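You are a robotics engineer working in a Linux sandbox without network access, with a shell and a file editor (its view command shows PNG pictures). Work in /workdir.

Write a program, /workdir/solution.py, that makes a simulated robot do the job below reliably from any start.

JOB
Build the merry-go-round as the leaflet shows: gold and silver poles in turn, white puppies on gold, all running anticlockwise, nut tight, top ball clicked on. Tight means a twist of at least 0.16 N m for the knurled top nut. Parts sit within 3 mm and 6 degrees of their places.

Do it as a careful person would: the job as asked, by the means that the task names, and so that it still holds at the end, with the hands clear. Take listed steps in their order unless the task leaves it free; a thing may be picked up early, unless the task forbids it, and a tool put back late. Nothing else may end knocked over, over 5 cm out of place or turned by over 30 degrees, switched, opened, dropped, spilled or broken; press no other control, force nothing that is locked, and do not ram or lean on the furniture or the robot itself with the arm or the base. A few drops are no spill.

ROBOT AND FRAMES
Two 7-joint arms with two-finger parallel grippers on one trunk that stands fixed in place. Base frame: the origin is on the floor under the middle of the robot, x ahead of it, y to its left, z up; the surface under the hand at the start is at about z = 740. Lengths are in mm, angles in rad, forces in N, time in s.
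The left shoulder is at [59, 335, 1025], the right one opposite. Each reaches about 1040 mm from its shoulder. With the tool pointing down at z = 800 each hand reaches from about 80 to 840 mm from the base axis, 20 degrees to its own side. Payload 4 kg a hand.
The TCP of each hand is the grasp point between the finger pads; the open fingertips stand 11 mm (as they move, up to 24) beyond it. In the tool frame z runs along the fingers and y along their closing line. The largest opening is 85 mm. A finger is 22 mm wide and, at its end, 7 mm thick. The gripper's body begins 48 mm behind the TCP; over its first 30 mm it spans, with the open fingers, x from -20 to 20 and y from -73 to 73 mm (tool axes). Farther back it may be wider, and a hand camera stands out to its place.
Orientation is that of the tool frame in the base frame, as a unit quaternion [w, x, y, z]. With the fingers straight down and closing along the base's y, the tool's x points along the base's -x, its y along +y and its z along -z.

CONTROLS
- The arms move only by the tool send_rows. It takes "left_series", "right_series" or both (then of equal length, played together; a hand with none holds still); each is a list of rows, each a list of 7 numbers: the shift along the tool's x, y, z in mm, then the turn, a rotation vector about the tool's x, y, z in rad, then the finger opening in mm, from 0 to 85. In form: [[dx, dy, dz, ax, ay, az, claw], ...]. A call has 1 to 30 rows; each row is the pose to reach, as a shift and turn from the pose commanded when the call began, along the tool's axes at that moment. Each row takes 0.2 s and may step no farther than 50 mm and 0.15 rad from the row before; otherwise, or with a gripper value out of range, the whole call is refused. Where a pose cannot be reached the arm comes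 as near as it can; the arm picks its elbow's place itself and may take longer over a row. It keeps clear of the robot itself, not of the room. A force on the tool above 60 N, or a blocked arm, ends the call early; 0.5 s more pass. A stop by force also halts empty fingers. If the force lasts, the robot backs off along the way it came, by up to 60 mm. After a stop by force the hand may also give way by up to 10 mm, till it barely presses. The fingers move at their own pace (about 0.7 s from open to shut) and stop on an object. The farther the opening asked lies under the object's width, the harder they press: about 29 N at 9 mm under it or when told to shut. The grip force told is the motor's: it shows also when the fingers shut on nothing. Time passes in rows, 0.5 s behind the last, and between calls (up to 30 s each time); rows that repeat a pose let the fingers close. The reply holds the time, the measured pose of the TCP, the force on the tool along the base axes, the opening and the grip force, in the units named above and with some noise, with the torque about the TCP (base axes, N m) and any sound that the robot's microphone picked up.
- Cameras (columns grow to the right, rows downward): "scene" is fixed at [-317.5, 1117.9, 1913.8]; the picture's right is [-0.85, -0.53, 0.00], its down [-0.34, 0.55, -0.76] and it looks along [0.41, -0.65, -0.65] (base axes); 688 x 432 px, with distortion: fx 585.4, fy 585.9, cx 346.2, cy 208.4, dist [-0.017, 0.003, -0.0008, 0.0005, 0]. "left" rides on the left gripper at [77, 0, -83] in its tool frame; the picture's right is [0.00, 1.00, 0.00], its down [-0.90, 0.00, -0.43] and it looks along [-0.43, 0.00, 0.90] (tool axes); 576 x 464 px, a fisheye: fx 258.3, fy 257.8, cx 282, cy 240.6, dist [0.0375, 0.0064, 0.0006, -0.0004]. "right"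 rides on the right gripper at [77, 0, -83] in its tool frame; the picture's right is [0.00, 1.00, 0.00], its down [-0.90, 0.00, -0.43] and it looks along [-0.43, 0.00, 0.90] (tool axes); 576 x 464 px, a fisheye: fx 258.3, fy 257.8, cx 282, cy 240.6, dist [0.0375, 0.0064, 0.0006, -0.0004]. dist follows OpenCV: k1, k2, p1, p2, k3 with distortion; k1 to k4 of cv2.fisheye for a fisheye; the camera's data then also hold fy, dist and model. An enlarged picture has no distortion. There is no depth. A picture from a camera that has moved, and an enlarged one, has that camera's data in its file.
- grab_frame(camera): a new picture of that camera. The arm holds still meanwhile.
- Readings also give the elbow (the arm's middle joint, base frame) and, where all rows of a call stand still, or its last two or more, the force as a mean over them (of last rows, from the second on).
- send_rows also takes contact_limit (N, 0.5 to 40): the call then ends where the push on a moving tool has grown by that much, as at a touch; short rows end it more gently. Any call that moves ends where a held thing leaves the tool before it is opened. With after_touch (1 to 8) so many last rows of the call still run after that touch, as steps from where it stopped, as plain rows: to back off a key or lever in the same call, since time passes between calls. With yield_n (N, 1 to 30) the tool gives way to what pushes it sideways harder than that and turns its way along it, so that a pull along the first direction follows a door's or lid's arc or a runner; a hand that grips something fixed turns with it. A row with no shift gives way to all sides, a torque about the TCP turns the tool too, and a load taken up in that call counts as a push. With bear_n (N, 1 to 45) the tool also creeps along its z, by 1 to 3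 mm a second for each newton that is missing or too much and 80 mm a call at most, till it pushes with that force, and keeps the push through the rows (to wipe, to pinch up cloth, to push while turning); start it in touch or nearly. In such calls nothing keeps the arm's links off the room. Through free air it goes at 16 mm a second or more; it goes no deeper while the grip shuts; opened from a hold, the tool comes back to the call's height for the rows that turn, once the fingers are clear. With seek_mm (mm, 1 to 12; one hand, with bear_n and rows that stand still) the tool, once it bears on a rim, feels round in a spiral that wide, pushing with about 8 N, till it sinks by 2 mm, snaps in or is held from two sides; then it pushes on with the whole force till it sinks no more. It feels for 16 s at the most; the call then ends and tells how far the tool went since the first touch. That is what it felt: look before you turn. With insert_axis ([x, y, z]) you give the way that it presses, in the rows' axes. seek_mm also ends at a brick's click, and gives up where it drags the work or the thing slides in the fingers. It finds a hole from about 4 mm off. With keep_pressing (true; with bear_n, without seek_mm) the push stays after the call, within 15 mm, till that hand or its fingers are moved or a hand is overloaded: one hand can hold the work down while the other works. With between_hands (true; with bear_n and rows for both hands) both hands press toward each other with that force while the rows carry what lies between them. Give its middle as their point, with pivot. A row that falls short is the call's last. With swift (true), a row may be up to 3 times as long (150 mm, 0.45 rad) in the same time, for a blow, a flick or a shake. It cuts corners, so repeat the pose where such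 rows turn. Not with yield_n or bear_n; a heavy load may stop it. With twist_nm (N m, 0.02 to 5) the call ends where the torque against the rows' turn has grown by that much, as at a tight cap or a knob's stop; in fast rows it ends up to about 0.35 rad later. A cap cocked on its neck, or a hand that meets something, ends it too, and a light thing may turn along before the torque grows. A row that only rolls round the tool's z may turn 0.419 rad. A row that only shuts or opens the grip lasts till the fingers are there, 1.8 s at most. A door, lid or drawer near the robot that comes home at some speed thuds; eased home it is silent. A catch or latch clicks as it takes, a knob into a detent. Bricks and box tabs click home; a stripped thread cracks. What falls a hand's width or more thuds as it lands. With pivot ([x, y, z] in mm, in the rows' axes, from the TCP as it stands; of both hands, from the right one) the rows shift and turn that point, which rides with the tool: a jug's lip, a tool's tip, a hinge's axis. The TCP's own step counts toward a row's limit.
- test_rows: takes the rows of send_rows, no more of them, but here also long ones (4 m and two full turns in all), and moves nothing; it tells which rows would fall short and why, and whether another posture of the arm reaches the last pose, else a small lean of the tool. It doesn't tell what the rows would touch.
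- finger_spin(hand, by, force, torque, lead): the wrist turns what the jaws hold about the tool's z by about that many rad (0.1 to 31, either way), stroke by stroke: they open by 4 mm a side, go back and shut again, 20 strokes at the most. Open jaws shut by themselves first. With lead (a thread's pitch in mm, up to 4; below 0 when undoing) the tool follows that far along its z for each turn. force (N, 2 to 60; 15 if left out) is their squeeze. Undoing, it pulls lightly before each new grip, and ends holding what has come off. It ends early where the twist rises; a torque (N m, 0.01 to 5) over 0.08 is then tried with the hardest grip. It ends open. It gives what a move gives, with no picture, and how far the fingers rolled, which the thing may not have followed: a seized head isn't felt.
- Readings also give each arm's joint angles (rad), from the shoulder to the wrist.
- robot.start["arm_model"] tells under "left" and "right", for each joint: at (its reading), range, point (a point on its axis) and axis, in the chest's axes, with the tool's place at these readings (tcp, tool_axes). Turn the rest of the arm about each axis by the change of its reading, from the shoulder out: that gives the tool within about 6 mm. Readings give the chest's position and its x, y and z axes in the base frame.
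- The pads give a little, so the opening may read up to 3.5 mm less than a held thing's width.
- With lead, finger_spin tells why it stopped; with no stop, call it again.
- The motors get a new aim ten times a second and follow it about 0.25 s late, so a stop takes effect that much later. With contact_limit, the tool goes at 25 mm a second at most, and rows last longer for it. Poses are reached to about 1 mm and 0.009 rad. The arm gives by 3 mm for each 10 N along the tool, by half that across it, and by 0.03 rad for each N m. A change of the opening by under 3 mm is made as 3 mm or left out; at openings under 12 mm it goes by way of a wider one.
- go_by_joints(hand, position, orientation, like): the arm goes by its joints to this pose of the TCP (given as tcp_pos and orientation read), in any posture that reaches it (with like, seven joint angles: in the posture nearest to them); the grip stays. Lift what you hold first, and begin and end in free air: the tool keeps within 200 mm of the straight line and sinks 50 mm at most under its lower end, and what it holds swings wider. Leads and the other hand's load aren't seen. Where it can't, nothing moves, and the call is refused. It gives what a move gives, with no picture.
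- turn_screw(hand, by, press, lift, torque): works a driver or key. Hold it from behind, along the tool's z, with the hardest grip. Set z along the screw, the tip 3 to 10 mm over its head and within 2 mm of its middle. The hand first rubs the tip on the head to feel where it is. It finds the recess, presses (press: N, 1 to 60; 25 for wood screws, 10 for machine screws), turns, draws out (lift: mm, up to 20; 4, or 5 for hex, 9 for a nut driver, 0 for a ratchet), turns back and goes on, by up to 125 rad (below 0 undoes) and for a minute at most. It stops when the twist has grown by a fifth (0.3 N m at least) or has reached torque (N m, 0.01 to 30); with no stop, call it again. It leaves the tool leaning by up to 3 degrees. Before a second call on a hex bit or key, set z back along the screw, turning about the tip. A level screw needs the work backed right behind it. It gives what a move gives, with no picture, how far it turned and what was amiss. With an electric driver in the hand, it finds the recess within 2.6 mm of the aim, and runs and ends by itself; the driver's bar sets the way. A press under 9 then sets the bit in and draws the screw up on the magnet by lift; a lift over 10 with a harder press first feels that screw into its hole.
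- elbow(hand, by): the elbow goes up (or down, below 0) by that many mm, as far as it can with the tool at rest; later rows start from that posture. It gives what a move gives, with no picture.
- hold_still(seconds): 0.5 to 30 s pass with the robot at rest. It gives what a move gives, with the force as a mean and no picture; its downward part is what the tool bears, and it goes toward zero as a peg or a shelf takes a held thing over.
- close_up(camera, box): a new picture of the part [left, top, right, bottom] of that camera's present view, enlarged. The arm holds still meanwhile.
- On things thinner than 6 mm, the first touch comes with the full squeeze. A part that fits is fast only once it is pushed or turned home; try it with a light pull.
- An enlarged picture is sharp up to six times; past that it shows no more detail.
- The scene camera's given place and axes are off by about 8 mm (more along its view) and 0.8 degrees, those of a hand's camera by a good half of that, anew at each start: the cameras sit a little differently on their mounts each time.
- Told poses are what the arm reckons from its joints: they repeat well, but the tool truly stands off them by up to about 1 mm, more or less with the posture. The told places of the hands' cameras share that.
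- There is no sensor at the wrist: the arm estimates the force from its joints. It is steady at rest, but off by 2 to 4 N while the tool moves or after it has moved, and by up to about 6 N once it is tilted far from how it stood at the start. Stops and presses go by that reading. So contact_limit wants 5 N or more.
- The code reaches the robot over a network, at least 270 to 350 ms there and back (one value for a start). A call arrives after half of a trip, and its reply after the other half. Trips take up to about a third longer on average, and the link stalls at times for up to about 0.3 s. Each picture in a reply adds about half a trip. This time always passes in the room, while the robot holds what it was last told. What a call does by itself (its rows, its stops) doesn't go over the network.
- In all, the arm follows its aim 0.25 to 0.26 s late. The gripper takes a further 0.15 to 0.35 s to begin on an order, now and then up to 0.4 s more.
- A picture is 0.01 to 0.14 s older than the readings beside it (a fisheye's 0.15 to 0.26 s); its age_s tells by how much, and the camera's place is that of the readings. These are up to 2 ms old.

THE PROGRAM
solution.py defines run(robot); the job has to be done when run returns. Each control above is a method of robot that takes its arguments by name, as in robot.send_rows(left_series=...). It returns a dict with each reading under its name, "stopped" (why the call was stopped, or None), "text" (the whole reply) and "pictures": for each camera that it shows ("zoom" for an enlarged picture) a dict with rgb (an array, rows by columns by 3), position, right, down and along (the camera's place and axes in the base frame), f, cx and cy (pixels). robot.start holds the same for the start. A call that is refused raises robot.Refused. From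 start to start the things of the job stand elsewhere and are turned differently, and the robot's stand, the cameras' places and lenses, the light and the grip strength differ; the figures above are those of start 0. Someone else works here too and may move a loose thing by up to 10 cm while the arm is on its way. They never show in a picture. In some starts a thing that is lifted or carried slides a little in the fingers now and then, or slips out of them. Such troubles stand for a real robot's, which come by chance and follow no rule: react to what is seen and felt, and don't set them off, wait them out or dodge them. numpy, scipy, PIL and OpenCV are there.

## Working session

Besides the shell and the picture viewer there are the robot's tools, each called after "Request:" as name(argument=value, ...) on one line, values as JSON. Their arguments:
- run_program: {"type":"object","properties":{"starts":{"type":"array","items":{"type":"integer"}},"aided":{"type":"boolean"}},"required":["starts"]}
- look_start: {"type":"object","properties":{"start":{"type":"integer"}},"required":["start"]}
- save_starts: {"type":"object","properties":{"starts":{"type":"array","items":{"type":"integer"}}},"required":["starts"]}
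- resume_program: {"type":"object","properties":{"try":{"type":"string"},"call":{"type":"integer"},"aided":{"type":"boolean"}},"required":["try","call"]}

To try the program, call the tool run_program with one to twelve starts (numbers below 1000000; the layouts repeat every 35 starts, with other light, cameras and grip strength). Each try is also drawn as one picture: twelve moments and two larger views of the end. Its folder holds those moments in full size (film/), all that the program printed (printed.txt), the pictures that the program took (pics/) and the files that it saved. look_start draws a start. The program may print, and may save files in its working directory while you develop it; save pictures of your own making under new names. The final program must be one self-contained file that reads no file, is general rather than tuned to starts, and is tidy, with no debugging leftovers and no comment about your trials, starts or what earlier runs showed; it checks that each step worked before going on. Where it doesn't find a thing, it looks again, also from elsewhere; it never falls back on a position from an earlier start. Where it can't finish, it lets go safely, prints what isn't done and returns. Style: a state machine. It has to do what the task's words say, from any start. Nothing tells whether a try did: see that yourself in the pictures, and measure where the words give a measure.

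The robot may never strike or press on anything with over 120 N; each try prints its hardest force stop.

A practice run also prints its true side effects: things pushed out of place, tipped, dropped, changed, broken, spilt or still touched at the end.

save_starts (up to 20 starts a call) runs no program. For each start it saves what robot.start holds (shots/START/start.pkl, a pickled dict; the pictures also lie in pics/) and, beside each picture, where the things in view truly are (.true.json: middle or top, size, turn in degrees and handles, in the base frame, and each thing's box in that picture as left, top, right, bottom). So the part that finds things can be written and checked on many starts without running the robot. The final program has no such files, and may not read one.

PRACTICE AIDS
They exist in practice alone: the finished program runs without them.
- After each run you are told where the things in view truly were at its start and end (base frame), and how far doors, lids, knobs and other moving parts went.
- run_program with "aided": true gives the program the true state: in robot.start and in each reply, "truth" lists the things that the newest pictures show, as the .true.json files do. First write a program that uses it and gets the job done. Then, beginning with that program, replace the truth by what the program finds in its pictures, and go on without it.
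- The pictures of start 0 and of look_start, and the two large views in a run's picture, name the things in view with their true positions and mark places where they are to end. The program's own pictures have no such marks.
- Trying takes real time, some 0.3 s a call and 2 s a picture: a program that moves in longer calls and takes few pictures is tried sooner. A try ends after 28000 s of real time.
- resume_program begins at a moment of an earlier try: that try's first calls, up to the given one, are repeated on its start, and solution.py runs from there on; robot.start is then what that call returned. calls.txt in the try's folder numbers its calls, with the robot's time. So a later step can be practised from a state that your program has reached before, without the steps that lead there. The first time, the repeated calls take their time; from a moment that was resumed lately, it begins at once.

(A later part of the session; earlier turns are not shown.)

```bash
cd /workdir/dev/src; cat 70_job.py | head -420
```

```text
# ---------------------------------------------------------------- the job

Step = namedtuple('Step', 'state part carrier seat entry', defaults=[0.0])
PATIENCE, PITCH = 9, 1.25
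FEELERS = [0 * X] + [radius * flat(angle) for radius, count in ((2.4, 6), (4.6, 12)) for angle in np.arange(count) * 2 * np.pi / count]
TWISTS = [(16, 0.25)] * 3 + [(4, 0.25)] + [(6, 0.19)] * 2
LOOKOUTS = [(np.pi, 0.35, [(520, 390), (520, 130), (270, 130), (270, 390)]),
            (2.2, 0.2, [(560, 270), (420, 520), (400, 270), (420, 0), (220, 260)]),
            (4.1, 0.2, [(540, 450), (540, 60), (330, -30), (330, 230), (260, 480)])]


class Job:
    """The state machine. Each state is a method that returns the next state.

    survey -> calibrate -> take_stock -> next_step, which starts one of these until it comes to finish:
        choose -> aim -> inspect -> grasp -> insert -> release -> check -> done   (to build a part in)
        review <-> straighten, then done                                          (before the canopy)
        screw -> check -> done                                                    (the nut)
        look_under, which may call for unscrew and take_off and a new review      (before the ball)
    The top ball goes from release to click, and then to check.
    A state that gets stuck leads to recover -> search, and in the end to give_up.
    """

    def __init__(self, robot):
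        self.robot, self.scene = robot, Scene()
        self.scene.hands = self.hands = [Hand(robot, side, self.scene) for side in ('left', 'right')]
        self.leaflet, self.pole_tray, self.puppy_tray, self.base, self.turntable, self.canopy = self.large = [
            Thing(kind) for kind in (LEAFLET, POLE_TRAY, PUPPY_TRAY, BASE, TURNTABLE, CANOPY)]
        ring, drum, spacer, ball, nut, bead = self.small = [Thing(kind) for kind in (RING, DRUM, SPACER, BALL, NUT, BEAD)]
        self.poles = [Thing(kind) for kind in (GOLD_POLE, SILVER_POLE) * 3]
        self.puppies = [Thing(kind) for kind in (WHITE_PUPPY, BROWN_PUPPY) * 3]
        self.scene.things = self.large + self.small + self.poles + self.puppies

        def on_rod(part, height, state=self.choose):
            return Step(state, part, self.base, pose(height * Z), ROD_TOP - height)

        poles = [Step(self.choose, pole, self.turntable, socket, 14) for pole, socket in zip(self.poles, SOCKETS)]
        puppies = [Step(self.choose, puppy, pole, pose((collar - 7) * Z, turn(Z, np.pi / 2)), POLE_TOP - collar)
                   for puppy, pole, collar in zip(self.puppies, self.poles, (46, 27) * 3)]
        top = [on_rod(self.turntable, 33, self.review), on_rod(self.canopy, 128), on_rod(bead, 176), on_rod(nut, 201),
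               on_rod(nut, 192.5, self.screw), on_rod(self.turntable, 33, self.look_under)]
        self.steps = [on_rod(ring, 24), on_rod(self.turntable, 33), on_rod(drum, 60), on_rod(spacer, 104),
                      *poles, *puppies[::2], *puppies[1::2], *top, on_rod(ball, 205)]
        self.rework = [on_rod(nut, 201, self.unscrew), *[step._replace(state=self.take_off) for step in top[3:0:-1]], *top]
        self.hand, self.uncalibrated, self.views, self.crooked = self.hands[0], list(self.hands), [], []
        self.pick = self.place = self.origin = self.leaning = None
        self.setbacks = self.passes = self.rounds = self.reworks = 0

    @property
    def step(self):
        return self.steps[0]

    @property
    def part(self):
        return self.step.part

    @property
    def seat(self):
        return self.step.carrier.T @ self.step.seat if self.step.carrier else self.step.seat

    @property
    def face(self):
        """The topmost wide part of the merry-go-round."""
        return [thing for thing in (self.base, self.turntable, self.canopy) if thing.rides_on(self.base)][-1]

    @property
    def demand(self):
        """The quality that a fit must have; it is eased as long as a step keeps failing."""
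        return max(FAIR, GOOD - 0.04 * self.setbacks)

    def run(self):
        state = self.survey
        while state:
            state = self.enter(state)

    def enter(self, state):
        try:
            return state()
        except (Stuck, self.robot.Refused) as trouble:
            print(f'{state.__name__}: {trouble}')
            if state in (self.give_up, self.finish):
                return None
            self.setbacks += 1
            return self.recover if self.setbacks < PATIENCE + 2 else self.give_up

    # -- helpers

    def park(self, hand):
        """Takes a hand to its own side; with a load it stays low."""
        if hand.arm.side * hand.T[1, 3] < 380 or (hand.T[2, 3] < 980 and not hand.load):
            places, R = ([(450, 460, z) for z in range(850, 1050, 30)], hand.T[:3, :3]) if hand.load else ([WAITING], tool_axes(0))
            for x, y, z in places:
                poses = [pose([x, hand.arm.side * y, z], turn(Z, yaw) @ R) for yaw in np.arange(24) * np.pi / 12]
                postures = [hand.arm.posture([T], hand.angles) for T in poses]
                best = poses[np.argmin([np.abs(angles - hand.angles).max() + 0.3 * effort for angles, effort in postures])]
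                if hand.room(best) > SWING_ROOM:
                    break
            hand.travel(best)

    def nearest_hand(self, thing):
        return max(self.hands, key=lambda hand: hand.arm.side * thing.T[1, 3])

    def use(self, hand):
        """Makes this the working hand, with the other one out of its way."""
        self.park(self.hands[hand is self.hands[0]])
        self.hand = hand

    def look_round(self):
        """Pictures of the table from high above, taken by the empty hands, each time from other places."""
        yaw, tilt, places = LOOKOUTS[self.rounds % len(LOOKOUTS)]
        self.rounds, self.views = self.rounds + 1, []
        free = [hand for hand in self.hands if not hand.load]
        for hand in free:
            self.use(hand)
            for x, y in places + [(480, -90), (300, -110)] * (len(free) == 1):
                T = pose([x, hand.arm.side * y, 1085], tool_axes(yaw, tilt))
                if np.isfinite(hand.arm.posture([T])[1]) and hand.room(T) > SWING_ROOM:
                    with contextlib.suppress(Stuck):
                        hand.travel(T)
                    self.views.append(hand.survey())

    def two_views(self, shape, T, focus, radius, tool, but, tilts=(0, -0.4)):
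        """Close pictures from two sides, taken with the tool turned as it will work if that can be."""
        hand = self.hand
        yaw = heading(tool[:3, 1]) - np.pi / 2
        swings = np.roll([0, 0.8, -0.8, 1.6, -1.6, 2.4, -2.4, np.pi], -(self.setbacks // 2))
        others = [turn(Z, swing) @ tool[:3, :3] if hand.load else tool_axes(yaw + swing, tilt) for swing in swings for tilt in tilts]
        for R in [tool[:3, :3]] * (self.setbacks < 2) + others:
            poses = plan_views(hand, shape, T, focus, radius, R, but)
            if poses:
                views = []
                for at in poses:
                    hand.travel(at, [tool] if np.isfinite(hand.arm.posture([at, tool])[1]) else [])
                    views.append(hand.look(carry(T, focus), radius))
                return views
        raise Stuck('there is no clear view')

    def views_of(self, part, tool):
        return self.two_views(part.shape, part.T, part.shape.middle, part.shape.radius + 10, tool, [part])

    @staticmethod
    def missed(thing):
        thing.misses.append(thing.middle)
        return Stuck(f'the {thing.kind.name} is not where it was')

    # -- getting to know the table

    def survey(self):
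        for hand in self.hands:
            hand.glide(raised(hand.T, 1085), settle=0)
        self.look_round()
        self.scene.table = table_outline(self.views)
        for thing in self.large:
            level = TABLE if thing in self.large[:4] else None
            side = {self.pole_tray: -1, self.puppy_tray: 1}.get(thing, 0)
            found = [T for likeness, T in sightings(self.views, thing, self.scene, [thing], level) if likeness > 0.1 and side * T[1, 3] >= 0]
            if found:
                thing.put(found[0])
        for thing in self.large:
            if thing.T is None:
                raise Stuck(f'the {thing.kind.name} is not to be seen')
        return self.calibrate

    def calibrate(self):
        """Finds how a camera truly sits on its hand, from pictures of the base from all round."""
        hand, base = self.uncalibrated[-1], self.base
        self.use(hand)
        point, poses = base.middle, []
        sights = itertools.cycle([(0.3, 300, -0.35, -0.1), (-0.25, 330, 0.35, -0.5), (0.0, 390, 0, 0.1), (0.45, 310, 0.3, 0.0)])
        for yaw in np.arange(8) * np.pi / 4 + 0.3 * self.setbacks:
            for tilt, *sight in itertools.islice(sights, 4):
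                T = viewpoint(point, tool_axes(yaw, tilt), *sight)
                angles, effort = hand.arm.posture([T])
                if effort < 2.5 and T[2, 3] > 900 and hand.room(T) > 29:
                    poses.append((angles[6], T))
                    break
        views = []
        for _, T in sorted(poses, key=lambda entry: entry[0]):
            hand.travel(T)
            views.append(hand.look(point, base.shape.radius + 16))
        T, quality = calibrate(views, base.shape, pose([*point[:2], TABLE]), self.scene.solids([base]))
        if quality < self.demand - 0.05:
            hand.lens = LENS
            raise Stuck(f'the {hand.side} camera could not be calibrated')
        base.put(T)
        self.uncalibrated.pop()
        return self.calibrate if self.uncalibrated else self.take_stock

    def take_stock(self):
        for thing in self.large:
            near = best_views(self.views, thing.middle, 5)
            thing.put(fit(near, thing.shape, thing.T, [5, 5, 2, 0.002, 0.002, 0.05], self.scene.solids([thing]), 8).T)
        for tray, holders, parts in ((self.pole_tray, POLE_HOLDERS, self.poles), (self.puppy_tray, CRADLES, self.puppies)):
            for part, holder in zip(parts, holders):
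                part.put(tray.T @ holder, tray)
        self.sort_by_colour()
        find(self.views, self.small, self.scene)
        self.setbacks = 0
        return self.next_step

    def sort_by_colour(self):
        """Tells gold from silver and white from brown among the parts that wait on their trays."""
        for tray, parts in ((self.pole_tray, self.poles), (self.puppy_tray, self.puppies)):
            waiting = [part for part in parts[::2] + parts[1::2] if part.carrier is tray]
            seen = [(best_views(self.views, part.middle, 3), part.T) for part in waiting]
            if all(views for views, _ in seen):
                seen.sort(key=lambda entry: -scan(entry[0], parts[0].shape, [entry[1]], 3, 1, self.scene.solids(parts))[0])
                for part, (_, T) in zip(waiting, seen):
                    part.shift_to(T)

    # -- building a part in

    def next_step(self):
        if self.steps and not self.step.carrier:
            self.steps.pop(0)
        return self.step.state if self.steps else self.finish

    def plan(self, hands, step):
        def placing(hand, style, grip):
            seat = step.carrier.T @ step.seat if step.carrier else step.seat
            place = plan_place(hand, step.part, style.width, grip, seat, step.entry)
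            return place.cost if place else np.inf
        return plan_pick(hands, step.part, step.part.grips, placing)

    def asides(self, part, rests):
        """Steps that set a part down at free places of the table in some of these rest poses."""
        for place in itertools.islice(self.scene.spare_places(part), 5):
            for k in (thin_out(len(rests), 6)[:5] + self.passes) % len(rests):
                yield Step(self.choose, part, None, shifted(rests[k], place - [*carry(rests[k], part.shape.middle)[:2], 0]))

    def feasible(self, steps):
        return next((step for step in steps if self.plan(self.hands, step)), None)

    def detour(self):
        """A step that helps a part on that cannot go straight to its seat; or None.

        The part is set down so that it can be taken anew, or a neighbour that hems it in is taken away.
        """
        part = self.part
        if not plan_pick(self.hands, part, part.grips):
            neighbours = [other for other in self.small if other is not part and other.T is not None and other.carrier is not self.base
                          and np.linalg.norm(other.middle - part.middle) < 80]
            for other in neighbours:
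                with other.supposed(None):
                    helps = plan_pick(self.hands, part, part.grips)
                if helps and (aside := self.feasible(self.asides(other, other.like_rests))):
                    return aside
            return None
        for rests in ([rest for rest in part.kind.rests if (rest[2, 2] > 0.9) == upright] for upright in (part not in self.poles, part in self.poles)):
            helpful = []
            for aside in self.asides(part, rests):
                with part.supposed(aside.seat):
                    if onward := self.plan(self.hands, self.step):
                        helpful.append((onward.cost + 0.05 * len(helpful), aside))
            if aside := self.feasible(aside for _, aside in sorted(helpful, key=lambda entry: entry[0])):
                return aside
        return self.feasible(self.asides(part, part.like_rests))

    def choose(self):
        if self.part.T is None:
            raise Stuck(f'the {self.part.kind.name} is not to be seen')
        self.passes += 1
        if self.passes > 2 * PATIENCE:
            return self.give_up
        self.pick = self.plan(self.hands, self.step)
        aside = None if self.pick else self.detour()
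        if aside:
            self.steps.insert(0, aside)
            self.pick = self.plan(self.hands, aside)
        if not self.pick and self.passes > 2 and not self.part.misses:
            self.part.misses.append(self.part.middle)
            raise Stuck(f'the {self.part.kind.name} cannot be gripped')
        in_the_way = np.linalg.norm(self.part.middle - carry(self.seat, self.part.shape.middle)) < 20
        return self.aim if self.pick and not in_the_way else self.inspect

    def aim(self):
        """Measures where the part is to go."""
        self.use(self.pick.hand)
        hand, step, carrier = self.hand, self.step, self.step.carrier
        grip = hand.grip if hand.load else self.pick.grip
        place = plan_place(hand, self.part, self.pick.style.width, grip, self.seat, step.entry)
        tool = shifted(place.seat @ inverse(grip), Z * (step.entry + HOVER)) if place else hand.T
        if carrier is self.base:
            self.measure_rod(self.two_views(ROD_TIP, carrier.T, (ROD_TOP - 10) * Z, 26, tool, [carrier]))
        elif carrier is self.turntable:
            self.measure_turntable(self.two_views(carrier.shape, carrier.T, step.seat[:3, 3] + 10 * Z, 35, tool, [carrier]))
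        elif carrier:
            views = self.views_of(carrier, tool)
            self.measure_turntable(views)
            self.leaning, quality = self.on_turntable(views, carrier)
            if quality < self.demand:
                raise Stuck(f'the {carrier.kind.name} does not stand in its socket')
        return self.insert if hand.load else self.inspect

    def measure_rod(self, views):
        T, quality = located(views, ROD_TIP, [self.base.T], 5, [2, 2, 2, 0.001, 0.001, 0.001], self.scene.solids([self.base]))
        if quality < self.demand - 0.05:
            raise self.missed(self.base)
        self.base.put(T)
        self.base.misses.clear()

    def measure_turntable(self, views):
        table = self.turntable
        T, quality = located(views, table.shape, [table.T @ skew for skew in skews(28, 2)], 2, [1.5, 1.5, 1.5, 0.01, 0.01, 0.05],
                             self.scene.solids([table]))
        if quality < self.demand - 0.1:
            raise self.missed(table)
        table.shift_to(T)
        table.misses.clear()

    def on_turntable(self, views, part, rise=2):
        """The fit of a built-in pole or puppy, which may lean and turn within the play of the socket."""
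        pole = part if part in self.poles else part.carrier
        offset = inverse(pole.T) @ part.T
        starts = [T @ offset for T in leanings(pole.T)] + [part.T @ skew for skew in skews(12, 4) if part is not pole]
        return located(views, part.shape, starts, 0, [0.4, 0.4, rise, 0.04, 0.04, 0.003 if part is pole else 0.06],
                       self.scene.solids([part]), pivot=carry(inverse(offset), 5 * Z))

    def inspect(self):
        """Measures where the part lies; this may also show a grip where none was found before."""
        part = self.part
        self.use(self.pick.hand if self.pick else self.nearest_hand(part))
        T, quality = measured(self.views_of(part, self.pick.tool if self.pick else pose(part.middle, tool_axes(0))), part, self.scene)
        if quality < self.demand:
            if part.rides_on(self.base):
                part.put(part.T)
            raise self.missed(part)
        part.shift_to(self.squared(T) if part in self.poles else T)
        part.misses.clear()
        if self.step.carrier and self.is_seated(T):
            return self.click if part.kind is BALL else self.done
        self.pick = self.pick and self.plan([self.hand], self.step)
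        return self.grasp if self.pick else self.next_step

    def squared(self, T):
        """A pole's pose; in a holder of the tray it is turned as the holder is, so that the grip cannot wedge it there."""
        if all(np.linalg.norm((self.pole_tray.T @ holder - T)[:3, 3]) > 8 for holder in POLE_HOLDERS) or T[2, 2] < 0.98:
            return T
        return T @ pose(R=turn(Z, wrap(heading(self.pole_tray.T[:3, 0]) - heading(T[:3, 0]), np.pi / 2)))

    def grasp(self):
        hand, part, (_, style, flip, _, tool, opening, _) = self.hand, self.part, self.pick
        hand.claw = opening
        hand.travel(shifted(tool, Z * approach_height(part)), [tool])
        view = hand.look(part.middle, min(part.shape.radius + 8, 70))
        if fit([view], part.shape, part.T, [0.3, 0.3, 0.3, 0.002, 0.002, 0.005], self.scene.solids([part]), 1.2).quality < self.demand - 0.05:
            raise Stuck(f'the {part.kind.name} does not lie as it was measured')
        self.descend(tool)
        hand.set_claw(0)
        if not -4.5 < hand.width - style.width < 2.5:
            raise Stuck(f'the fingers closed to {hand.width} mm on the {part.kind.name}')
        error = inverse(hand.T) @ tool
        hand.grip = pose(error[:3, 3] * [1, 0, 1], turn(Y, rotvec(error[:3, :3])[1])) @ inverse(tool) @ part.T @ flip
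        hand.load, hand.held_width = part, hand.width
        self.origin, self.scene.snapped = (part.T, part.carrier), False
        part.put(None)
        hand.rise(40, 10)
        return self.insert

    def descend(self, tool):
        if self.hand.glide(shifted(tool, 4 * Z), 12, 0, contact_limit=8) or self.hand.glide(tool, 2, 2, contact_limit=8):
            raise Stuck('the fingers met something')

    def check_grip(self):
        """Measures how the part lies in the fingers, and gives the picture that shows it."""
        hand, part, style = self.hand, self.part, self.pick.style
        middle = part.shape.middle if part.shape.radius < 60 else style.point
        view = hand.look(carry(hand.T @ hand.grip, middle) - 6 * Z, min(part.shape.radius + 10, 60))
        view.screens = [(gripper(round(hand.width - 1.5)), view.tool)]
        T, quality = in_fingers(view, part.shape, hand.grip, style.point, self.scene.solids())
        if quality < 0.35:
            raise Stuck(f'the {part.kind.name} is not seen in the fingers')
        hand.grip = inverse(view.tool) @ T
        view.screens = hand.bodies(view.tool)
        return view

    def tool_at(self, height):
        """The tool pose that holds the part at this height over its seat."""
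        return shifted(self.place.seat @ inverse(self.hand.grip), height * Z)

    def lower(self, goal, step, limit):
        """Lowers the tool to the goal, or till it is blocked; tells how far above the goal it is then."""
        hand = self.hand
        while True:
            before = hand.T[2, 3]
            if not hand.glide(goal, step, 2, contact_limit=limit) or before - hand.T[2, 3] < 1.5:
                return hand.T[2, 3] - goal[2, 3]

    def engage(self, aside):
        """Brings peg and hole together, which is expected so far beside the seat; where they butt, it feels round."""
        hand, entry = self.hand, self.step.entry
        depth = min(6, entry - 0.7)
        for offset in FEELERS[:19 if self.setbacks else 7]:
            hand.glide(shifted(self.tool_at(entry + 2.5), aside + offset), 3, 0)
            short = self.lower(shifted(self.tool_at(entry - depth), aside + offset), 1.5, 6)
            if short < 2.5:
                hand.grip = inverse(hand.T) @ shifted(hand.T @ hand.grip, -offset)
                if aside.any():
                    hand.glide(self.tool_at(entry - 7), 1)
                return
            hand.glide(shifted(hand.T, 5 * Z), 3, 0)
            if short > depth + 2:
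                break
        raise Stuck(f'the {self.part.kind.name} does not go on')

    def slide_home(self, height):
        """Lowers the part to this height over its seat; where it catches on the way, it is eased a little aside."""
        goal, step = self.tool_at(height), self.step
        for offset in FEELERS[1:8] if step.carrier else [0 * X]:
            short = self.lower(goal, 6 if step.carrier else 1.5, 9)
            if short < (7 if step.entry > 20 else 3.5):
                return
            self.hand.glide(shifted(goal, 0.4 * offset + min(short + 4, max(short, step.entry - 4)) * Z), 2, 0)
        raise Stuck(f'the {self.part.kind.name} sticks')

    def stands(self, view, carrier, target, T):
        """Whether the carrier is still where it was measured, by the close view or else by a wide one."""
        doubt, scene = [1, 1, 1, 0.005, 0.005, 0.01], self.scene
        quality = (fit([view], target, T, doubt, scene.solids([carrier])).quality
                   or fit([self.hand.survey()], self.face.shape, self.face.T, doubt, scene.solids([self.face])).quality)
```

```bash
cd /workdir/dev/src; cat 70_job.py | sed -n 420,701p
```

```text
                   or fit([self.hand.survey()], self.face.shape, self.face.T, doubt, scene.solids([self.face])).quality)
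        return not 0 < quality < 0.35

    def insert(self):
        hand, (_, part, carrier, _, entry) = self.hand, self.step
        self.place = plan_place(hand, part, self.pick.style.width, hand.grip, self.seat, entry)
        if not self.place:
            return self.set_down
        aside = np.zeros(3)
        if carrier:
            target, T = ROD_TIP if carrier is self.base else carrier.shape, self.leaning if carrier in self.poles else carrier.T
            aside[:2] = (carry(T, POLE_TOP * Z) - carry(carrier.T, POLE_TOP * Z))[:2]
        hand.travel(shifted(self.tool_at(entry + HOVER), aside), [self.tool_at(0)])
        view = self.check_grip()
        if carrier and not self.stands(view, carrier, target, T):
            raise self.missed(carrier)
        if not hand.reaches([self.tool_at(entry), self.tool_at(0)]):
            raise Stuck('the arm cannot go down to the seat')
        if carrier:
            self.engage(aside)
        else:
            hand.glide(self.tool_at(4), 3, 0, contact_limit=8)
        self.slide_home(1.8 if carrier and (carrier is not self.base or part.kind is BALL) else 0.3)
        return self.release

    def release(self):
        hand, step = self.hand, self.step
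        hand.unload()
        hand.set_claw(self.place.opening)
        step.part.put(self.place.seat, step.carrier)
        hand.glide(shifted(hand.T, Z * max(step.entry + HOVER, 35)), 20)
        return self.next_step if not step.carrier else self.click if step.part.kind is BALL else self.check

    def is_seated(self, T):
        """Whether the part is in its seat when it has this pose."""
        kind, seat = self.part.kind, self.seat
        off = carry(T, kind.shape.middle) - carry(seat, kind.shape.middle)
        errors = [inverse(seat @ spin) @ T @ flip for spin in kind.seatings for flip in kind.flips]
        return (np.linalg.norm(off[:2]) < 7 and abs(off[2]) < 3.5
                and any(error[2, 2] > np.cos(0.14) and error[0, 0] > np.cos(0.3) for error in errors))

    def sits(self, views):
        """Whether the pictures show the part in its seat."""
        part = self.part
        if part.carrier is self.base:
            T, quality = located(views, part.shape, [part.T], 0, [0.6, 0.6, 5, 0.01, 0.01, 0.05], self.scene.solids([part]))
        else:
            T, quality = self.on_turntable(views, part, 5)
        return quality > self.demand - 0.1 and self.is_seated(T)

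    def check(self):
        hand, part = self.hand, self.part
        if not (self.sits([hand.look(part.middle, part.shape.radius + 8)]) or self.sits(self.views_of(part, hand.T))):
            if self.step.state == self.choose:
                part.put(part.T)
            raise Stuck(f'the {part.kind.name} is not in its place')
        return self.done

    def done(self):
        """Takes the part as built in. A pole gets its socket's axes, from which its puppy takes the way it runs."""
        part, seat = self.part, self.seat
        part.put(pose(seat[:3, 3], turn(Z, heading(part.T[:3, 0]))) if part is self.turntable else seat, self.step.carrier)
        return self.advance()

    def advance(self):
        self.steps.pop(0)
        self.setbacks = self.passes = 0
        return self.next_step

    # -- setting right and fastening what is built in

    def review(self):
        """Before the canopy covers them, looks for poles and puppies that stand askew within their play."""
        table, self.crooked = self.turntable, []
        self.passes += 1
        self.use(self.nearest_hand(table))
        above = pose(table.middle + 100 * Z, tool_axes(np.pi + 1.2 * (self.passes - 1)))
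        views = self.two_views(table.shape, table.T, 60 * Z, 95, above, self.scene.riders(self.base))
        self.measure_turntable(views)
        for part in self.poles + self.puppies:
            T, quality = self.on_turntable(views, part)
            if quality < self.demand - 0.1:
                T, quality = self.on_turntable(self.views_of(part, self.hand.T), part)
            if quality < self.demand - 0.1:
                raise Stuck(f'a {part.kind.name} is not seen in its place')
            if part in self.poles and angle_between(T[:3, 2], Z) > 0.03:
                self.crooked.append((part, T, POLE_TIP_GRIPS))
            elif part in self.puppies and twist(T, part.T) > 0.055:
                self.crooked.append((part, T, PUPPY_GRIPS))
        return self.straighten if self.crooked and self.passes <= 5 else self.advance()

    def straighten(self):
        """Takes a part as it stands, moves it to where it should stand and lets go."""
        part, T, grips = self.crooked.pop()
        pick = plan_pick(self.hands, part, grips)
        if pick:
            self.use(pick.hand)
            hand, tool = self.hand, between(pick.tool, T @ inverse(part.T) @ pick.tool, 0.7)
            hand.claw = pick.opening
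            hand.travel(shifted(tool, Z * approach_height(part)), [tool])
            self.descend(tool)
            hand.set_claw(0)
            hand.glide(pick.tool, 1)
            hand.set_claw(pick.opening)
            hand.rise(40, 15)
        return self.straighten if self.crooked else self.review

    def come_to(self, grips, shut=False):
        """Measures the part that sits on the top of the rod and brings the fingers to it."""
        part = self.part
        pick = plan_pick(self.hands, part, grips)
        if not pick:
            raise Stuck(f'the {part.kind.name} is out of reach')
        self.use(pick.hand)
        views = self.views_of(part, pick.tool)
        T, quality = best_of(located(views, part.shape, [shifted(part.T, -sunk * Z)], 4, [2, 2, 3, 0.01, 0.01, 0.001],
                                     self.scene.solids([part])) for sunk in (0, 4, 8))
        if quality < self.demand:
            raise self.missed(self.base)
        shift = carry(T, part.shape.middle) - part.middle
        self.base.put(shifted(self.base.T, shift * [1, 1, 0]))
        self.base.misses.clear()
        part.shift_to(shifted(part.T, shift * Z))
        tool, self.hand.claw = shifted(pick.tool, shift), 0 if shut else pick.opening
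        self.hand.travel(shifted(tool, 25 * Z), [tool])
        self.descend(tool)

    def screw(self):
        """Turns the nut till the twist rises well over what counts as tight."""
        self.come_to(NUT.grips[:1])
        hand = self.hand
        for by, torque in TWISTS:
            stopped = hand.read(self.robot.finger_spin(hand=hand.side, by=by, lead=PITCH, torque=torque))['stopped']
            if stopped:
                break
        hand.claw = hand.width
        hand.rise(35, 20)
        if 'torque asked' not in (stopped or ''):
            raise Stuck(f'the nut is not tight: {stopped}')
        self.part.put(self.seat, self.base)
        return self.check

    def is_askew(self, puppy):
        """Whether pictures from the side show a puppy under the canopy to be near the end of what is allowed."""
        pole, inward = puppy.carrier, heading(self.base.middle - puppy.middle)
        self.use(self.nearest_hand(puppy))
        try:
            views = self.two_views(puppy.shape, puppy.T, carry(inverse(puppy.T), pole.middle - 8 * Z), 52,
                                   pose(puppy.middle, tool_axes(inward, -0.6)), [puppy], (-0.6, -0.4))
            self.measure_turntable(views)
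        except Stuck as trouble:
            print(f'a {puppy.kind.name} could not be looked at again: {trouble}')
            return False
        T, quality = self.on_turntable(views, puppy)
        return quality > self.demand - 0.1 and (twist(T, puppy.T) > 0.09 or angle_between(T[:3, 2], Z) > 0.045)

    def look_under(self):
        """Work on the rod may jolt a pole or puppy askew; then the top comes off again to set that right."""
        if not any(self.is_askew(puppy) for puppy in sorted(self.puppies, key=lambda puppy: -self.hand.arm.side * puppy.middle[1])):
            return self.advance()
        self.reworks += 1
        if self.reworks > 3:
            print('Not done: a puppy still stands askew')
        else:
            self.steps[1:1] = self.rework
        return self.advance()

    def unscrew(self):
        self.come_to(NUT.grips[:1])
        hand = self.hand
        for _ in range(5):
            stopped = hand.read(self.robot.finger_spin(hand=hand.side, by=-16, lead=-PITCH, torque=0.6))['stopped']
            if stopped:
                break
        hand.open_by(12)
        hand.rise(35, 20)
        if 'off' not in (stopped or ''):
            raise Stuck(f'the nut does not come off: {stopped}')
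        self.part.put(self.seat, self.base)
        return self.advance()

    def take_off(self):
        """Sets a part that is on the rod aside."""
        if np.linalg.norm((self.part.middle - self.base.middle)[:2]) > 20:
            return self.advance()
        aside = self.feasible(self.asides(self.part, UPRIGHT))
        if not aside:
            raise Stuck(f'there is no room for the {self.part.kind.name}')
        self.steps.insert(0, aside)
        return self.choose

    def click(self):
        """Presses on the ball with the shut fingertips till it is heard to snap in."""
        self.part.put(self.seat, self.base)
        if not self.scene.snapped:
            self.come_to(PRESS_ON_BALL, shut=True)
            self.hand.press_home()
            self.hand.rise(50, 10)
        if not self.scene.snapped:
            raise Stuck('the ball does not click')
        self.part.put(self.seat, self.base)
        return self.check

    def finish(self):
        for hand in self.hands:
            self.park(hand)

    # -- trouble

    def recover(self):
        hand, part = self.hand, self.part
        if not hand.load and hand.claw == 0:
            hand.open_by(8)
        if hand.room(hand.T) < 9:
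            hand.rise(20, 10)
        if self.setbacks >= PATIENCE:
            return self.give_up
        if self.uncalibrated:
            return self.survey
        if hand.load:
            return self.aim if self.setbacks % 2 and not (self.base.misses or self.turntable.misses) else self.search
        if hand.lost:
            hand.lost = False
            for T, carrier in (self.origin, (self.seat, None)):
                if np.linalg.norm((part.middle - carry(T, part.shape.middle))[:2]) < 12:
                    part.put(T, carrier)
                    return self.next_step
            part.put(resting(part.shape, UPRIGHT, part.middle, self.scene.floors(part.middle, 0, [part]))[0])
            return self.search
        amiss = part.T is None or any(thing.misses for thing in self.scene.things)
        return self.search if amiss or self.setbacks % 2 == 0 else self.next_step

    def search(self):
        """Looks over the table for whatever is no longer where it was."""
        scene = self.scene
        self.look_round()
        self.find_base()
        loose = [thing for thing in scene.things if not thing.rides_on(self.base) and all(thing is not hand.load for hand in self.hands)]
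        for thing in self.large:
            if thing in loose and (thing.misses or presence(self.views, thing, scene) < 0.25):
                find(self.views, [thing], scene, TABLE if thing in self.large[:3] else None)
        muddled = any(len(thing.misses) > 1 for thing in self.small)
        find(self.views, [thing for thing in loose if thing not in self.large and (
            thing.misses or (muddled and thing in self.small) or presence(self.views, thing, scene) < 0.25)], scene)
        self.sort_by_colour()
        return self.aim if self.pick and self.pick.hand.load else self.next_step

    def find_base(self):
        """Finds the base by the topmost wide part that it carries."""
        face = self.face
        base, before, carrier = self.base.T, face.T, face.carrier
        if self.base.misses or face.misses or presence(self.views, face, self.scene) < 0.25:
            find(self.views, [face], self.scene, before[2, 3])
            after = face.T
            swing = wrap(heading(after[:3, 0]) - heading(before[:3, 0]), np.pi / 3) * (face is self.turntable)
            face.put(before, carrier)
            self.base.put(pose([*after[:2, 3], base[2, 3]], turn(Z, swing) @ base[:3, :3]))

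    def set_down(self):
        """Puts a part that cannot be built in as it is held on a free place of the table."""
        hand, part = self.hand, self.part
        held = hand.T @ hand.grip
        rest = max(part.kind.rests, key=lambda rest: rest[2, :3] @ held[2, :3] + 0.01 * np.trace(rest[:3, :3].T @ held[:3, :3]))
        for aside in self.asides(part, [rest]):
            if plan_place(hand, part, self.pick.style.width, hand.grip, aside.seat, 0.0):
                self.steps[:not self.step.carrier] = [aside]
                return self.insert
        raise Stuck(f'there is no room for the {part.kind.name}')

    def give_up(self):
        print('Not done:', ', '.join(f'{step.part.kind.name} ({step.state.__name__})' for step in self.steps if step.carrier))
        for hand in self.hands:
            if hand.load:
                hand.glide(shifted(hand.T, Z * (TABLE - hand.T[2, 3])), 6, 0, contact_limit=7)
                hand.unload()
                hand.open_by(10)
                hand.rise(60, 15)
        return self.finish


def run(robot):
    Job(robot).run()
```

```bash
cd /workdir/dev/src; cat 00_header.py 20_parts.py 60_plan.py
```

```text
"""Builds the puppy merry-go-round as its leaflet shows.

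Every part has a geometric model. The hand cameras find the parts by colour and then measure them by
fitting the models' edges to close pictures. Grips, views and paths are chosen by testing a model of
the gripper against those of the things. The class Job at the end is the state machine.
"""
import contextlib
import functools
import itertools
from collections import Counter, namedtuple

import cv2
import numpy as np
from scipy.spatial.transform import Rotation
# ---------------------------------------------------------------- the things

TABLE, TRAY_HEIGHT, BORE, ROD_TOP, POLE_TOP = 740.0, 18.0, 4.45, 214.0, 96.0
UPRIGHT, GLOBE = [np.eye(4)], 19.5 * Z
BALL_APPROACHES = [(0, 0, 7, 0), (25, 0, 6, 0.2), (-25, 0, 6, 0.2), (45, 0, 4.5, 1), (-45, 0, 4.5, 1), (0, 6, 6, 2), (0, -6, 6, 2)]


def spins(count, period=2 * np.pi):
    return [pose(R=turn(Z, angle)) for angle in np.arange(count) * period / count]


def skews(most, pace):
    """Turns about z to either side by up to so many degrees, the smallest first."""
    return [pose(R=turn(Z, np.radians(angle))) for angle in sorted(np.arange(-most, most + 1, pace), key=abs)]


def lying(height, rise=0.0, headings=spins(12, np.pi)):
    """Rest poses with the part's z axis level, or rising by an angle, and its origin at this height."""
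    return [spin @ pose([0, 0, height], turn(Y, np.pi / 2 - rise)) for spin in headings]


Style = namedtuple('Style', 'width point grip cost')


def styles(width, point, across, depth, tilts, cost=0.0, facing=np.eye(3)):
    """Ways to hold a part by a point, the earlier tilts (in degrees) being preferred.

    The point lies `depth` behind the fingertips and `across` off the pads' middle. The fingers close
    along the y axis of `facing`. A style's grip is the part's pose in the tool frame.
    """
    on_pad = [across, 0, fingertip(width) - depth]
    return [Style(width, np.array(point), pose(on_pad, tool_axes(0, np.radians(tilt)).T) @ inverse(pose(point, facing)), cost + 0.15 * rank)
            for rank, tilt in enumerate(tilts)]


def low_styles(width, point, overlap, tilts, cost, facing=np.eye(3), plumb=0):
    """Grips close over the table: the lowest corner of the pads reaches past the held point only by the overlap.

    `plumb` is the tilt at which the tool points straight down when the part lies on the table.
    """
    leans = np.radians(np.subtract(tilts, plumb))
    return [styles(width, point, overlap * np.sin(lean) - 11 * np.sign(lean), overlap * np.cos(lean), [tilt], cost + 0.15 * rank, facing)[0]
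            for rank, (tilt, lean) in enumerate(zip(tilts, leans))]


def fallen_styles(width, point, overlap, cost=3, facing=np.eye(3)):
    """Grips for a part that lies on its side; the slanting ones let it be stood up."""
    tilts = np.array([45, 57, 70, 90, 110, 128])
    return [style for sign in (1, -1) for style in low_styles(width, point, overlap, sign * tilts, cost, facing, sign * 90)]


def puppy_styles(half_turn):
    """A standing puppy is held by its flanks, a lying one from nose to tail or from a foot to what is above it."""
    grips = styles(12, 18.5 * Z, 0, 6.5, (-22, 22, -28, 28, -15, 15, -35, 35, 0), 0, half_turn)
    for overlap, cost in ((4.5, 3), (2, 5)):
        grips += fallen_styles(53.7, [1.65, 0, 29.3], overlap, cost, turn(Z, np.pi / 2) @ half_turn)
        for roll in (np.pi / 2, -np.pi / 2):
            grips += low_styles(35.6, [18.5, 0, 20.3], overlap, (0, 25, -25), cost, turn(X, roll) @ half_turn)
            grips += low_styles(32.5, [-22, 0, 17.4], overlap, (0, 25, -25), cost + 2, turn(X, roll) @ half_turn)
    return grips


def ball_styles(T):
    """The top ball rests in any pose and is taken from any side: best by its globe alone, else over globe and neck."""
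    grips = []
    for spin, (tilt, across, depth, cost) in itertools.product(spins(24), BALL_APPROACHES):
        facing = T[:3, :3].T @ spin[:3, :3]
        grip = styles(25, GLOBE, across, depth, (tilt,), 0, facing)[0].grip
        points = carry(grip, BALL.shape.skin[:, 0])
        span = points[(np.abs(points[:, 0]) < 12) & (points[:, 2] < fingertip(25) + 1), 1]
        width = np.ptp(span)
        grips.append(Style(width, GLOBE, shifted(grip, -(span.min() + width / 2) * Y), cost + 3 * abs(grip[1, 2]) + 4 * (width > 25.5)))
    return grips


class Kind:
    """A kind of thing: its shape, the colour it is sought by, the poses it may rest in and how it is held.

    `sides` are the turns about its axis by which it may be gripped, `seatings` those in which it may
    be built in, and `flips` the turns upside down that leave it the same. A disc seldom stands on its rim.
    For a thing on which others may come to lie, `deck` gives the height of its top at x and y.
    """

    def __init__(self, name, shape, colour, rests=UPRIGHT, grips=(), sides=spins(24), seatings=spins(24), flips=False, deck=None):
        self.name, self.shape, self.colour, self.rests, self.deck = name, shape, colour, rests, deck
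        self.grips, self.sides, self.seatings = grips, sides, seatings
        self.usual_rests = [rest for rest in rests if carry(rest, shape.middle)[2] < 1.2 * shape.middle[2]]
        self.flips = [np.eye(4)] + [pose(2 * shape.middle, turn(Y, np.pi))] * flips


def pole_shape(collar, colour):
    return square([(0, 0), (3, 0), (3, collar - 4), (5.5, collar - 4), (5.5, collar), (3, collar), (3, POLE_TOP - 4),
                   (1.5, POLE_TOP), (0, POLE_TOP)], colour)


def puppy_shape(colour):
    outline = [(-26.2, 1), (-15.2, 2.5), (-9.7, 7), (9.8, 7), (16.3, 2.5), (25.8, 2.5), (17.6, 13), (19.8, 19), (21.8, 24.2),
               (26.3, 25), (28.3, 27), (28.5, 29.5), (27.3, 31.5), (24.8, 32.3), (23.3, 35.5), (20.3, 37.6), (17.3, 38.1),
               (14.3, 37.2), (12, 34.5), (11.3, 31), (11.1, 27), (8.3, 23.2), (3.3, 23.9), (-2.7, 23.9), (-8.7, 23),
               (-13.2, 21.5), (-16.7, 22.7), (-19.7, 25.5), (-21.3, 29.5), (-21.4, 33), (-23.1, 33.8), (-25.2, 30),
               (-24.7, 25), (-22.2, 20.5), (-19.4, 17.5), (-18.7, 13)]
    hole = square([(3.35, 20), (5, 20), (5, 23.8), (3.35, 23.8)]).only(lambda x, y, z: (np.maximum(abs(x), abs(y)) < 3.5) & (z > 23.5) | (z == 20))
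    return prism(outline, 6, colour) + hole


def ball_shape():
    globe = [(round(12.6 * np.cos(a), 3), GLOBE[2] + 12.6 * np.sin(a)) for a in np.linspace(-0.883, np.pi / 2, 14)]
    return lathe([(0, 8), (4.2, 8), (4.2, 0), (8, 0), *globe], RED, 1.5)


def tray_deck(x, y):
    return np.where((abs(x) < BOARD.half[0]) & (abs(y) < BOARD.half[1]), TRAY_HEIGHT, -np.inf)


def round_deck(radii, heights):
    return lambda x, y: np.interp(np.hypot(x, y), radii, heights, right=-np.inf)


def peg(x, y, height=8):
    return tube(0, 3.5, 0, height, spacing=4).at(pose([x, y, TRAY_HEIGHT]))


POLE_HOLDERS = [pose([-62, y, TRAY_HEIGHT]) for y in 95 - 38 * np.arange(6)]
CRADLES = [pose([x, y, TRAY_HEIGHT], turn(Z, -np.pi / 2)) for x in (-120, -68) for y in (-78, 0, 78)]
SOCKETS = [spin @ pose([64, 0, 6]) for spin in spins(6)]
SOCKET = square([(3.35, 0), (7, 0), (7, 14), (5.2, 14), (3.35, 11)], GOLD)
ROD = lathe([(0, 24), (4, 24), (4, ROD_TOP - 1), (3, ROD_TOP), (0, ROD_TOP)])
ROD_TIP = ROD.only(lambda x, y, z: z > ROD_TOP - 30)
BOARD = block(150, 118, 0, TRAY_HEIGHT, WOOD, 8)
SLANTS = (25, -25, 45, -45)
SKEWS = skews(20, 5)

LEAFLET = Kind('leaflet', prism([(0, 0), (146, 268), (165, 0)], 211, WHITE, 10).only(lambda x, y, z: x < 0.55 * z + 2), WHITE, SKEWS)
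POLE_TRAY = Kind('pole tray', BOARD + joined(
    [block(7.5, 7.5, 0, 16, spacing=4).at(T) for T in POLE_HOLDERS] + [peg(-116, y) for y in (89, 32, -14, -56, -95)]
    + [peg(-11, -95), peg(56, 20, 20)]).plain(), WOOD, SKEWS, deck=tray_deck)
PUPPY_TRAY = Kind('puppy tray', BOARD + joined(
    [block(31, 9.5, 0, 5, spacing=4).at(T @ pose([1.3, 0, 0])) for T in CRADLES] + [peg(58, 0, 20)]).plain(), WOOD, SKEWS,
    deck=tray_deck)
BASE = Kind('base', lathe([(0, 6), (92, 6), (92, 15.6), (85, 15.6), (85, 24), (0, 24)], RED, 4) + ROD, RED,
            deck=round_deck([85], [24]))
RING = Kind('bearing ring', tube(BORE, 18, 0, 9, WHITE), WHITE, UPRIGHT + lying(18), flips=True,
            grips=styles(36, 7 * Z, 6, 3, (-35, -39)) + low_styles(36, 5 * Z, 3.3, (0, 20, -20, 45, -45), 1)
            + fallen_styles(36, 4.5 * Z, 5, 6))
TURNTABLE = Kind('turntable', tube(BORE, 86, 0, 6, TEAL, 4) + tube(BORE, 15, 6, 27, WHITE, 2.5) + joined([SOCKET.at(T) for T in SOCKETS]),
                 TEAL, spins(8, np.pi / 3), styles(30, 17.5 * Z, 4, 6, (-36, -40)) + styles(30, 17 * Z, 0, 8, (0,), 1),
                 deck=round_deck([86], [6]))
DRUM = Kind('drum', tube(BORE, 23, 0, 44, TEAL + STRIPED, 2.5), TEAL + STRIPED, UPRIGHT + lying(23),
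            styles(46, 23 * Z, 2, 10, (-38, -44, -50, -57, 75, 90, 45, 0)), flips=True)
SPACER = Kind('spacer', tube(BORE, 11, 0, 33, GOLD), GOLD, UPRIGHT + lying(11),
              styles(22, 20 * Z, 3, 7, (-36, -42)) + styles(22, 17 * Z, 0, 5, (-50, 75, 90, 45, 0), 0.5), flips=True)
POLE_GRIPS = styles(6, 85 * Z, 0, 11, (0, 15, -15, 28, -28)) + fallen_styles(6, 64 * Z, 2.6)
GOLD_POLE = Kind('gold pole', pole_shape(46, GOLD), GOLD, spins(4, np.pi / 2) + lying(8, -0.054, spins(48)), POLE_GRIPS, spins(4), spins(4))
SILVER_POLE = Kind('silver pole', pole_shape(27, PLAIN), WHITE, spins(4, np.pi / 2) + lying(6.5, -0.038, spins(48)), POLE_GRIPS, spins(4), spins(4))
PUPPY_RESTS = spins(24) + [spin @ pose(6 * Z, turn(X, roll)) for roll in (np.pi / 2, -np.pi / 2) for spin in spins(24)]
PUPPY_GRIPS = puppy_styles(np.eye(3)) + puppy_styles(turn(Z, np.pi))
WHITE_PUPPY = Kind('white puppy', puppy_shape(WHITE), WHITE, PUPPY_RESTS, PUPPY_GRIPS, spins(1), spins(1))
BROWN_PUPPY = Kind('brown puppy', puppy_shape(BROWN), BROWN, PUPPY_RESTS, PUPPY_GRIPS, spins(1), spins(1))
CANOPY = Kind('canopy', lathe([(BORE, 9), (84, 9), (84, 0), (88, 0), (88, 12), (14, 31), (14, 47.7), (BORE, 47.7)], GOLD, 3.5)
              .painted(RED + STRIPED, lambda x, y, z: (z > 12) & (np.hypot(x, y) > 14.5)), RED, deck=round_deck([14, 88], [31, 12]),
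              grips=styles(28, 40 * Z, 0, 7, (0,)) + styles(28, 41 * Z, 0, 5, (15, -15), 1) + low_styles(28, 41 * Z, 7, SLANTS[:2], 3))
BEAD = Kind('bead', lathe([(BORE, 0), (9, 0), (12, 3.5), (13.2, 8), (12, 12.5), (9, 16), (BORE, 16)], TEAL, 1.5), TEAL,
            UPRIGHT + lying(13.2), low_styles(26.4, 8 * Z, 5.8, (0,), 0) + low_styles(26.4, 8 * Z, 6, SLANTS, 3)
            + fallen_styles(26.4, 8 * Z, 5, 6), flips=True)
NUT = Kind('nut', lathe([(4.3, 0), (7, 0), (7, 4), (13.8, 4), (13.8, 11.4), (13.2, 12), (4.3, 12)], GOLD, 1.5), GOLD, UPRIGHT + lying(13.8),
           low_styles(27.6, 8 * Z, 5, (0,), 0) + low_styles(27.6, 8 * Z, 5.5, SLANTS, 2) + fallen_styles(27.6, 8 * Z, 5, 6))
BALL = Kind('top ball', ball_shape(), RED, UPRIGHT + lying(8.2, 0.235, spins(18)) + lying(16.2, -0.21, spins(12)), ball_styles, spins(1))
NECK = BALL.shape.only(lambda x, y, z: z < 9.5)
POLE_TIP_GRIPS = styles(6, 90 * Z, 0, 5, (0, 15, -15))
PRESS_ON_BALL = [styles(0, 32 * Z, 0, -5, (0,), 0, spin[:3, :3])[0] for spin in spins(24)]


class Thing:
    """One thing on the table. It may ride on another, its carrier. `misses` are places where it was sought in vain."""

    def __init__(self, kind):
        self.kind, self.shape, self.carrier, self.offset, self.misses = kind, kind.shape, None, None, []

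    @property
    def T(self):
        return self.carrier.T @ self.offset if self.carrier else self.offset

    @property
    def middle(self):
        return carry(self.T, self.shape.middle)

    @property
    def grips(self):
        return self.kind.grips(self.T) if callable(self.kind.grips) else self.kind.grips

    @property
    def like_rests(self):
        """The rest poses that have the same side up as the thing has now."""
        nearest = max(rest[2, :3] @ self.T[2, :3] for rest in self.kind.rests)
        return [rest for rest in self.kind.rests if rest[2, :3] @ self.T[2, :3] > nearest - 0.01]

    def rides_on(self, other):
        return self is other or (self.carrier is not None and self.carrier.rides_on(other))

    def put(self, T, carrier=None):
        self.carrier, self.offset = carrier, inverse(carrier.T) @ T if carrier else T

    def shift_to(self, T):
        self.put(T, self.carrier)

    @contextlib.contextmanager
    def supposed(self, T):
        """Lets the thing be elsewhere while a plan is tried."""
        truth = self.carrier, self.offset
        self.put(T)
        yield
        self.carrier, self.offset = truth
# ---------------------------------------------------------------- planning

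HOVER, WAITING = 11.0, np.array([300, 460, 1085.0])
Pick = namedtuple('Pick', 'hand style flip grip tool opening cost')


def upward(T, height):
    """Poses from T up to this height over it, closer together at first."""
    return [shifted(T, Z * h) for h in (0, 5, 12, 22, 36, 60, 100, 150) if h < height] + [shifted(T, Z * height)]


@functools.cache
def guarded(opening):
    """The surface points of the fingers and of the rest of the hand, with the distance that each is to keep."""
    points = gripper(opening).skin[:, 0]
    behind = fingertip(opening) - points[:, 2]
    margins = np.interp(behind, [0, 4, 12, 30, 120], [-0.7, 1, 1, 2, 6])
    return [(points[part], margins[part]) for part in (behind < 40, behind >= 40)]


def crowding(scene, opening, poses, but=(), slack=0.0):
    """A cost that grows as the gripper comes nearer to things along these poses; infinite if too near."""
    rooms = []
    for T in poses:
        rooms.append([scene.clearance(carry(T, points), margins, but) for points, margins in guarded(round(opening))])
        if min(rooms[-1]) < -slack:
            return np.inf
    fingers, body = np.transpose(rooms)
    return 2.5 * np.exp(-fingers[1:].min(initial=30) / 2) + 2 * np.exp(-body.min() / 5)


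def approach_height(thing):
    return 2 * min(thing.shape.radius, 25) + 5


def pick_cost(scene, thing, style, tool):
    """The best opening for taking the thing with the tool at this pose, and what its narrowness costs."""
    if not np.isfinite(crowding(scene, style.width, [tool], [thing])):
        return np.inf, None
    for extra, cost in ((14, 0), (10, 0.3), (6, 1.0)):
        cost += crowding(scene, style.width + extra, upward(tool, approach_height(thing)))
        if np.isfinite(cost):
            return cost, style.width + extra
    return np.inf, None


def place_cost(scene, thing, width, seat, tool, entry, slack):
    """The best opening for letting go with the tool at this pose, and what narrowness and a blocked view cost."""
    path = upward(tool, entry + HOVER)
    down = crowding(scene, width, path, [thing], slack)
    sight = np.linspace(carry(path[-1], LENS[:3, 3]), carry(seat, thing.shape.middle) + Z * (entry + HOVER), 24)
    blind = 4.0 * (scene.clearance(sight, np.zeros(len(sight)), [thing]) < 7)
    for extra, cost in ((10, 0), (6, 0.5)) if np.isfinite(down) else ():
        cost += blind + max(down, crowding(scene, width + extra, path, [thing], slack))
        if np.isfinite(cost):
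            return cost, width + extra
    return np.inf, None


def strain(hand, tool, height):
    """How hard it is for the arm to come down to this pose; it keeps out of the place where the other one waits."""
    apart = np.linalg.norm((carry(tool, -300 * Z) - WAITING * [1, -hand.arm.side, 1])[:2]) - 200
    if apart < 0 or tool[2, 2] > 0.05:
        return np.inf
    return hand.arm.posture([shifted(tool, Z * height), tool], hand.angles)[1] + 2 * np.exp(-apart / 25)


def cheapest(options, cost_of):
    """The best of options that each start with a lower bound of their cost; cost_of gives the rest of it."""
    best = (np.inf, None, None)
    for bound, *option in sorted(options, key=lambda option: option[0]):
        if bound >= best[0] - 0.2 or not np.isfinite(bound):
            break
        cost, detail = cost_of(*option)
        if bound + cost < best[0]:
            best = (bound + cost, option, detail)
    return best


Place = namedtuple('Place', 'seat opening cost')


def plan_place(hand, thing, width, grip, seat, entry):
    """The best way for the hand to put a part that it holds so into its seat, or None."""
    options = []
    for turned in (seat @ spin for spin in thing.kind.seatings):
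        tool = turned @ inverse(grip)
        options.append((strain(hand, tool, entry + HOVER + 15), turned, tool))
    cost, option, opening = cheapest(options, lambda *poses: place_cost(hand.scene, thing, width, *poses, entry, 1.2 * bool(hand.load)))
    return Place(option[0], opening, cost) if option else None


def plan_pick(hands, thing, grips, then=lambda *_: 0.0):
    """The best way to take the thing; `then` gives the cost of going on with a hand, style and grip."""
    options = []
    for hand, style, flip, side in itertools.product(hands, grips, thing.kind.flips, thing.kind.sides):
        tool = thing.T @ flip @ side @ inverse(style.grip)
        if tool[2, 2] < -0.45:
            reach = -hand.arm.side * tool[1, 3] / 250
            options.append((style.cost + reach + 3 * abs(tool[2, 1]) + strain(hand, tool, approach_height(thing)), hand, style, flip, side, tool))
    onward = {}

    def cost_of(hand, style, flip, side, tool):
        key = hand, id(style), id(side) if len(thing.kind.seatings) < len(thing.kind.sides) else None
        if key not in onward:
            onward[key] = then(hand, style, style.grip @ inverse(side))
        if not np.isfinite(onward[key]):
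            return np.inf, None
        cost, opening = pick_cost(hand.scene, thing, style, tool)
        return cost + onward[key], opening

    cost, option, opening = cheapest(options, cost_of)
    if not option:
        return None
    hand, style, flip, side, tool = option
    return Pick(hand, style, flip, style.grip @ inverse(side), tool, opening, cost)


def viewpoint(point, R, distance, sideways, downward):
    """The tool pose at which the camera sees the point in a given part of its picture."""
    sight = R @ LENS[:3, :3] @ unit([np.tan(sideways), np.tan(downward), 1])
    return pose(point - distance * sight - R @ LENS[:3, 3], R)


def plan_views(hand, shape, T, focus, radius, R, but):
    """Two tool poses with this orientation that show the shape round the focus from well apart, or None."""
    scene, point, nearest = hand.scene, carry(T, focus), max(155, 3 * radius)
    solids, options = scene.solids(but), []
    for scale, sideways, downward in itertools.product((1, 1.3, 1.7), (-0.5, 0, 0.5), (-0.6, -0.3, 0, 0.2)):
        tool = viewpoint(point, R, scale * nearest, sideways, downward)
        eye = carry(tool, LENS[:3, 3])
        if unit(eye - point)[2] < 0.3 or hand.arm.posture([tool])[1] > 2.5 or hand.room(tool) < 27:
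            continue
        edges = carry(T, shape.contour(carry(inverse(T), eye), 60, lambda p: np.linalg.norm(p - focus, axis=1) < radius)[0])
        seen = np.ones(len(edges), bool)
        for body, place in hand.bodies(tool) + solids:
            seen[seen] = ~body.hides(carry(inverse(place), edges[seen]), carry(inverse(place), eye))
        if len(edges) and seen.mean() > 0.4:
            options.append((seen.mean() ** 2 / scale, eye - point, tool))
    pairs = [(a[0] * b[0] * np.sin(min(angle_between(a[1], b[1]), 0.95)) ** 2, a[2], b[2])
             for a, b in itertools.combinations(options, 2) if angle_between(a[1], b[1]) > 0.45]
    if not pairs:
        return None
    return sorted(max(pairs, key=lambda pair: pair[0])[1:], key=lambda tool: np.linalg.norm(tool[:3, 3] - hand.T[:3, 3]))
```

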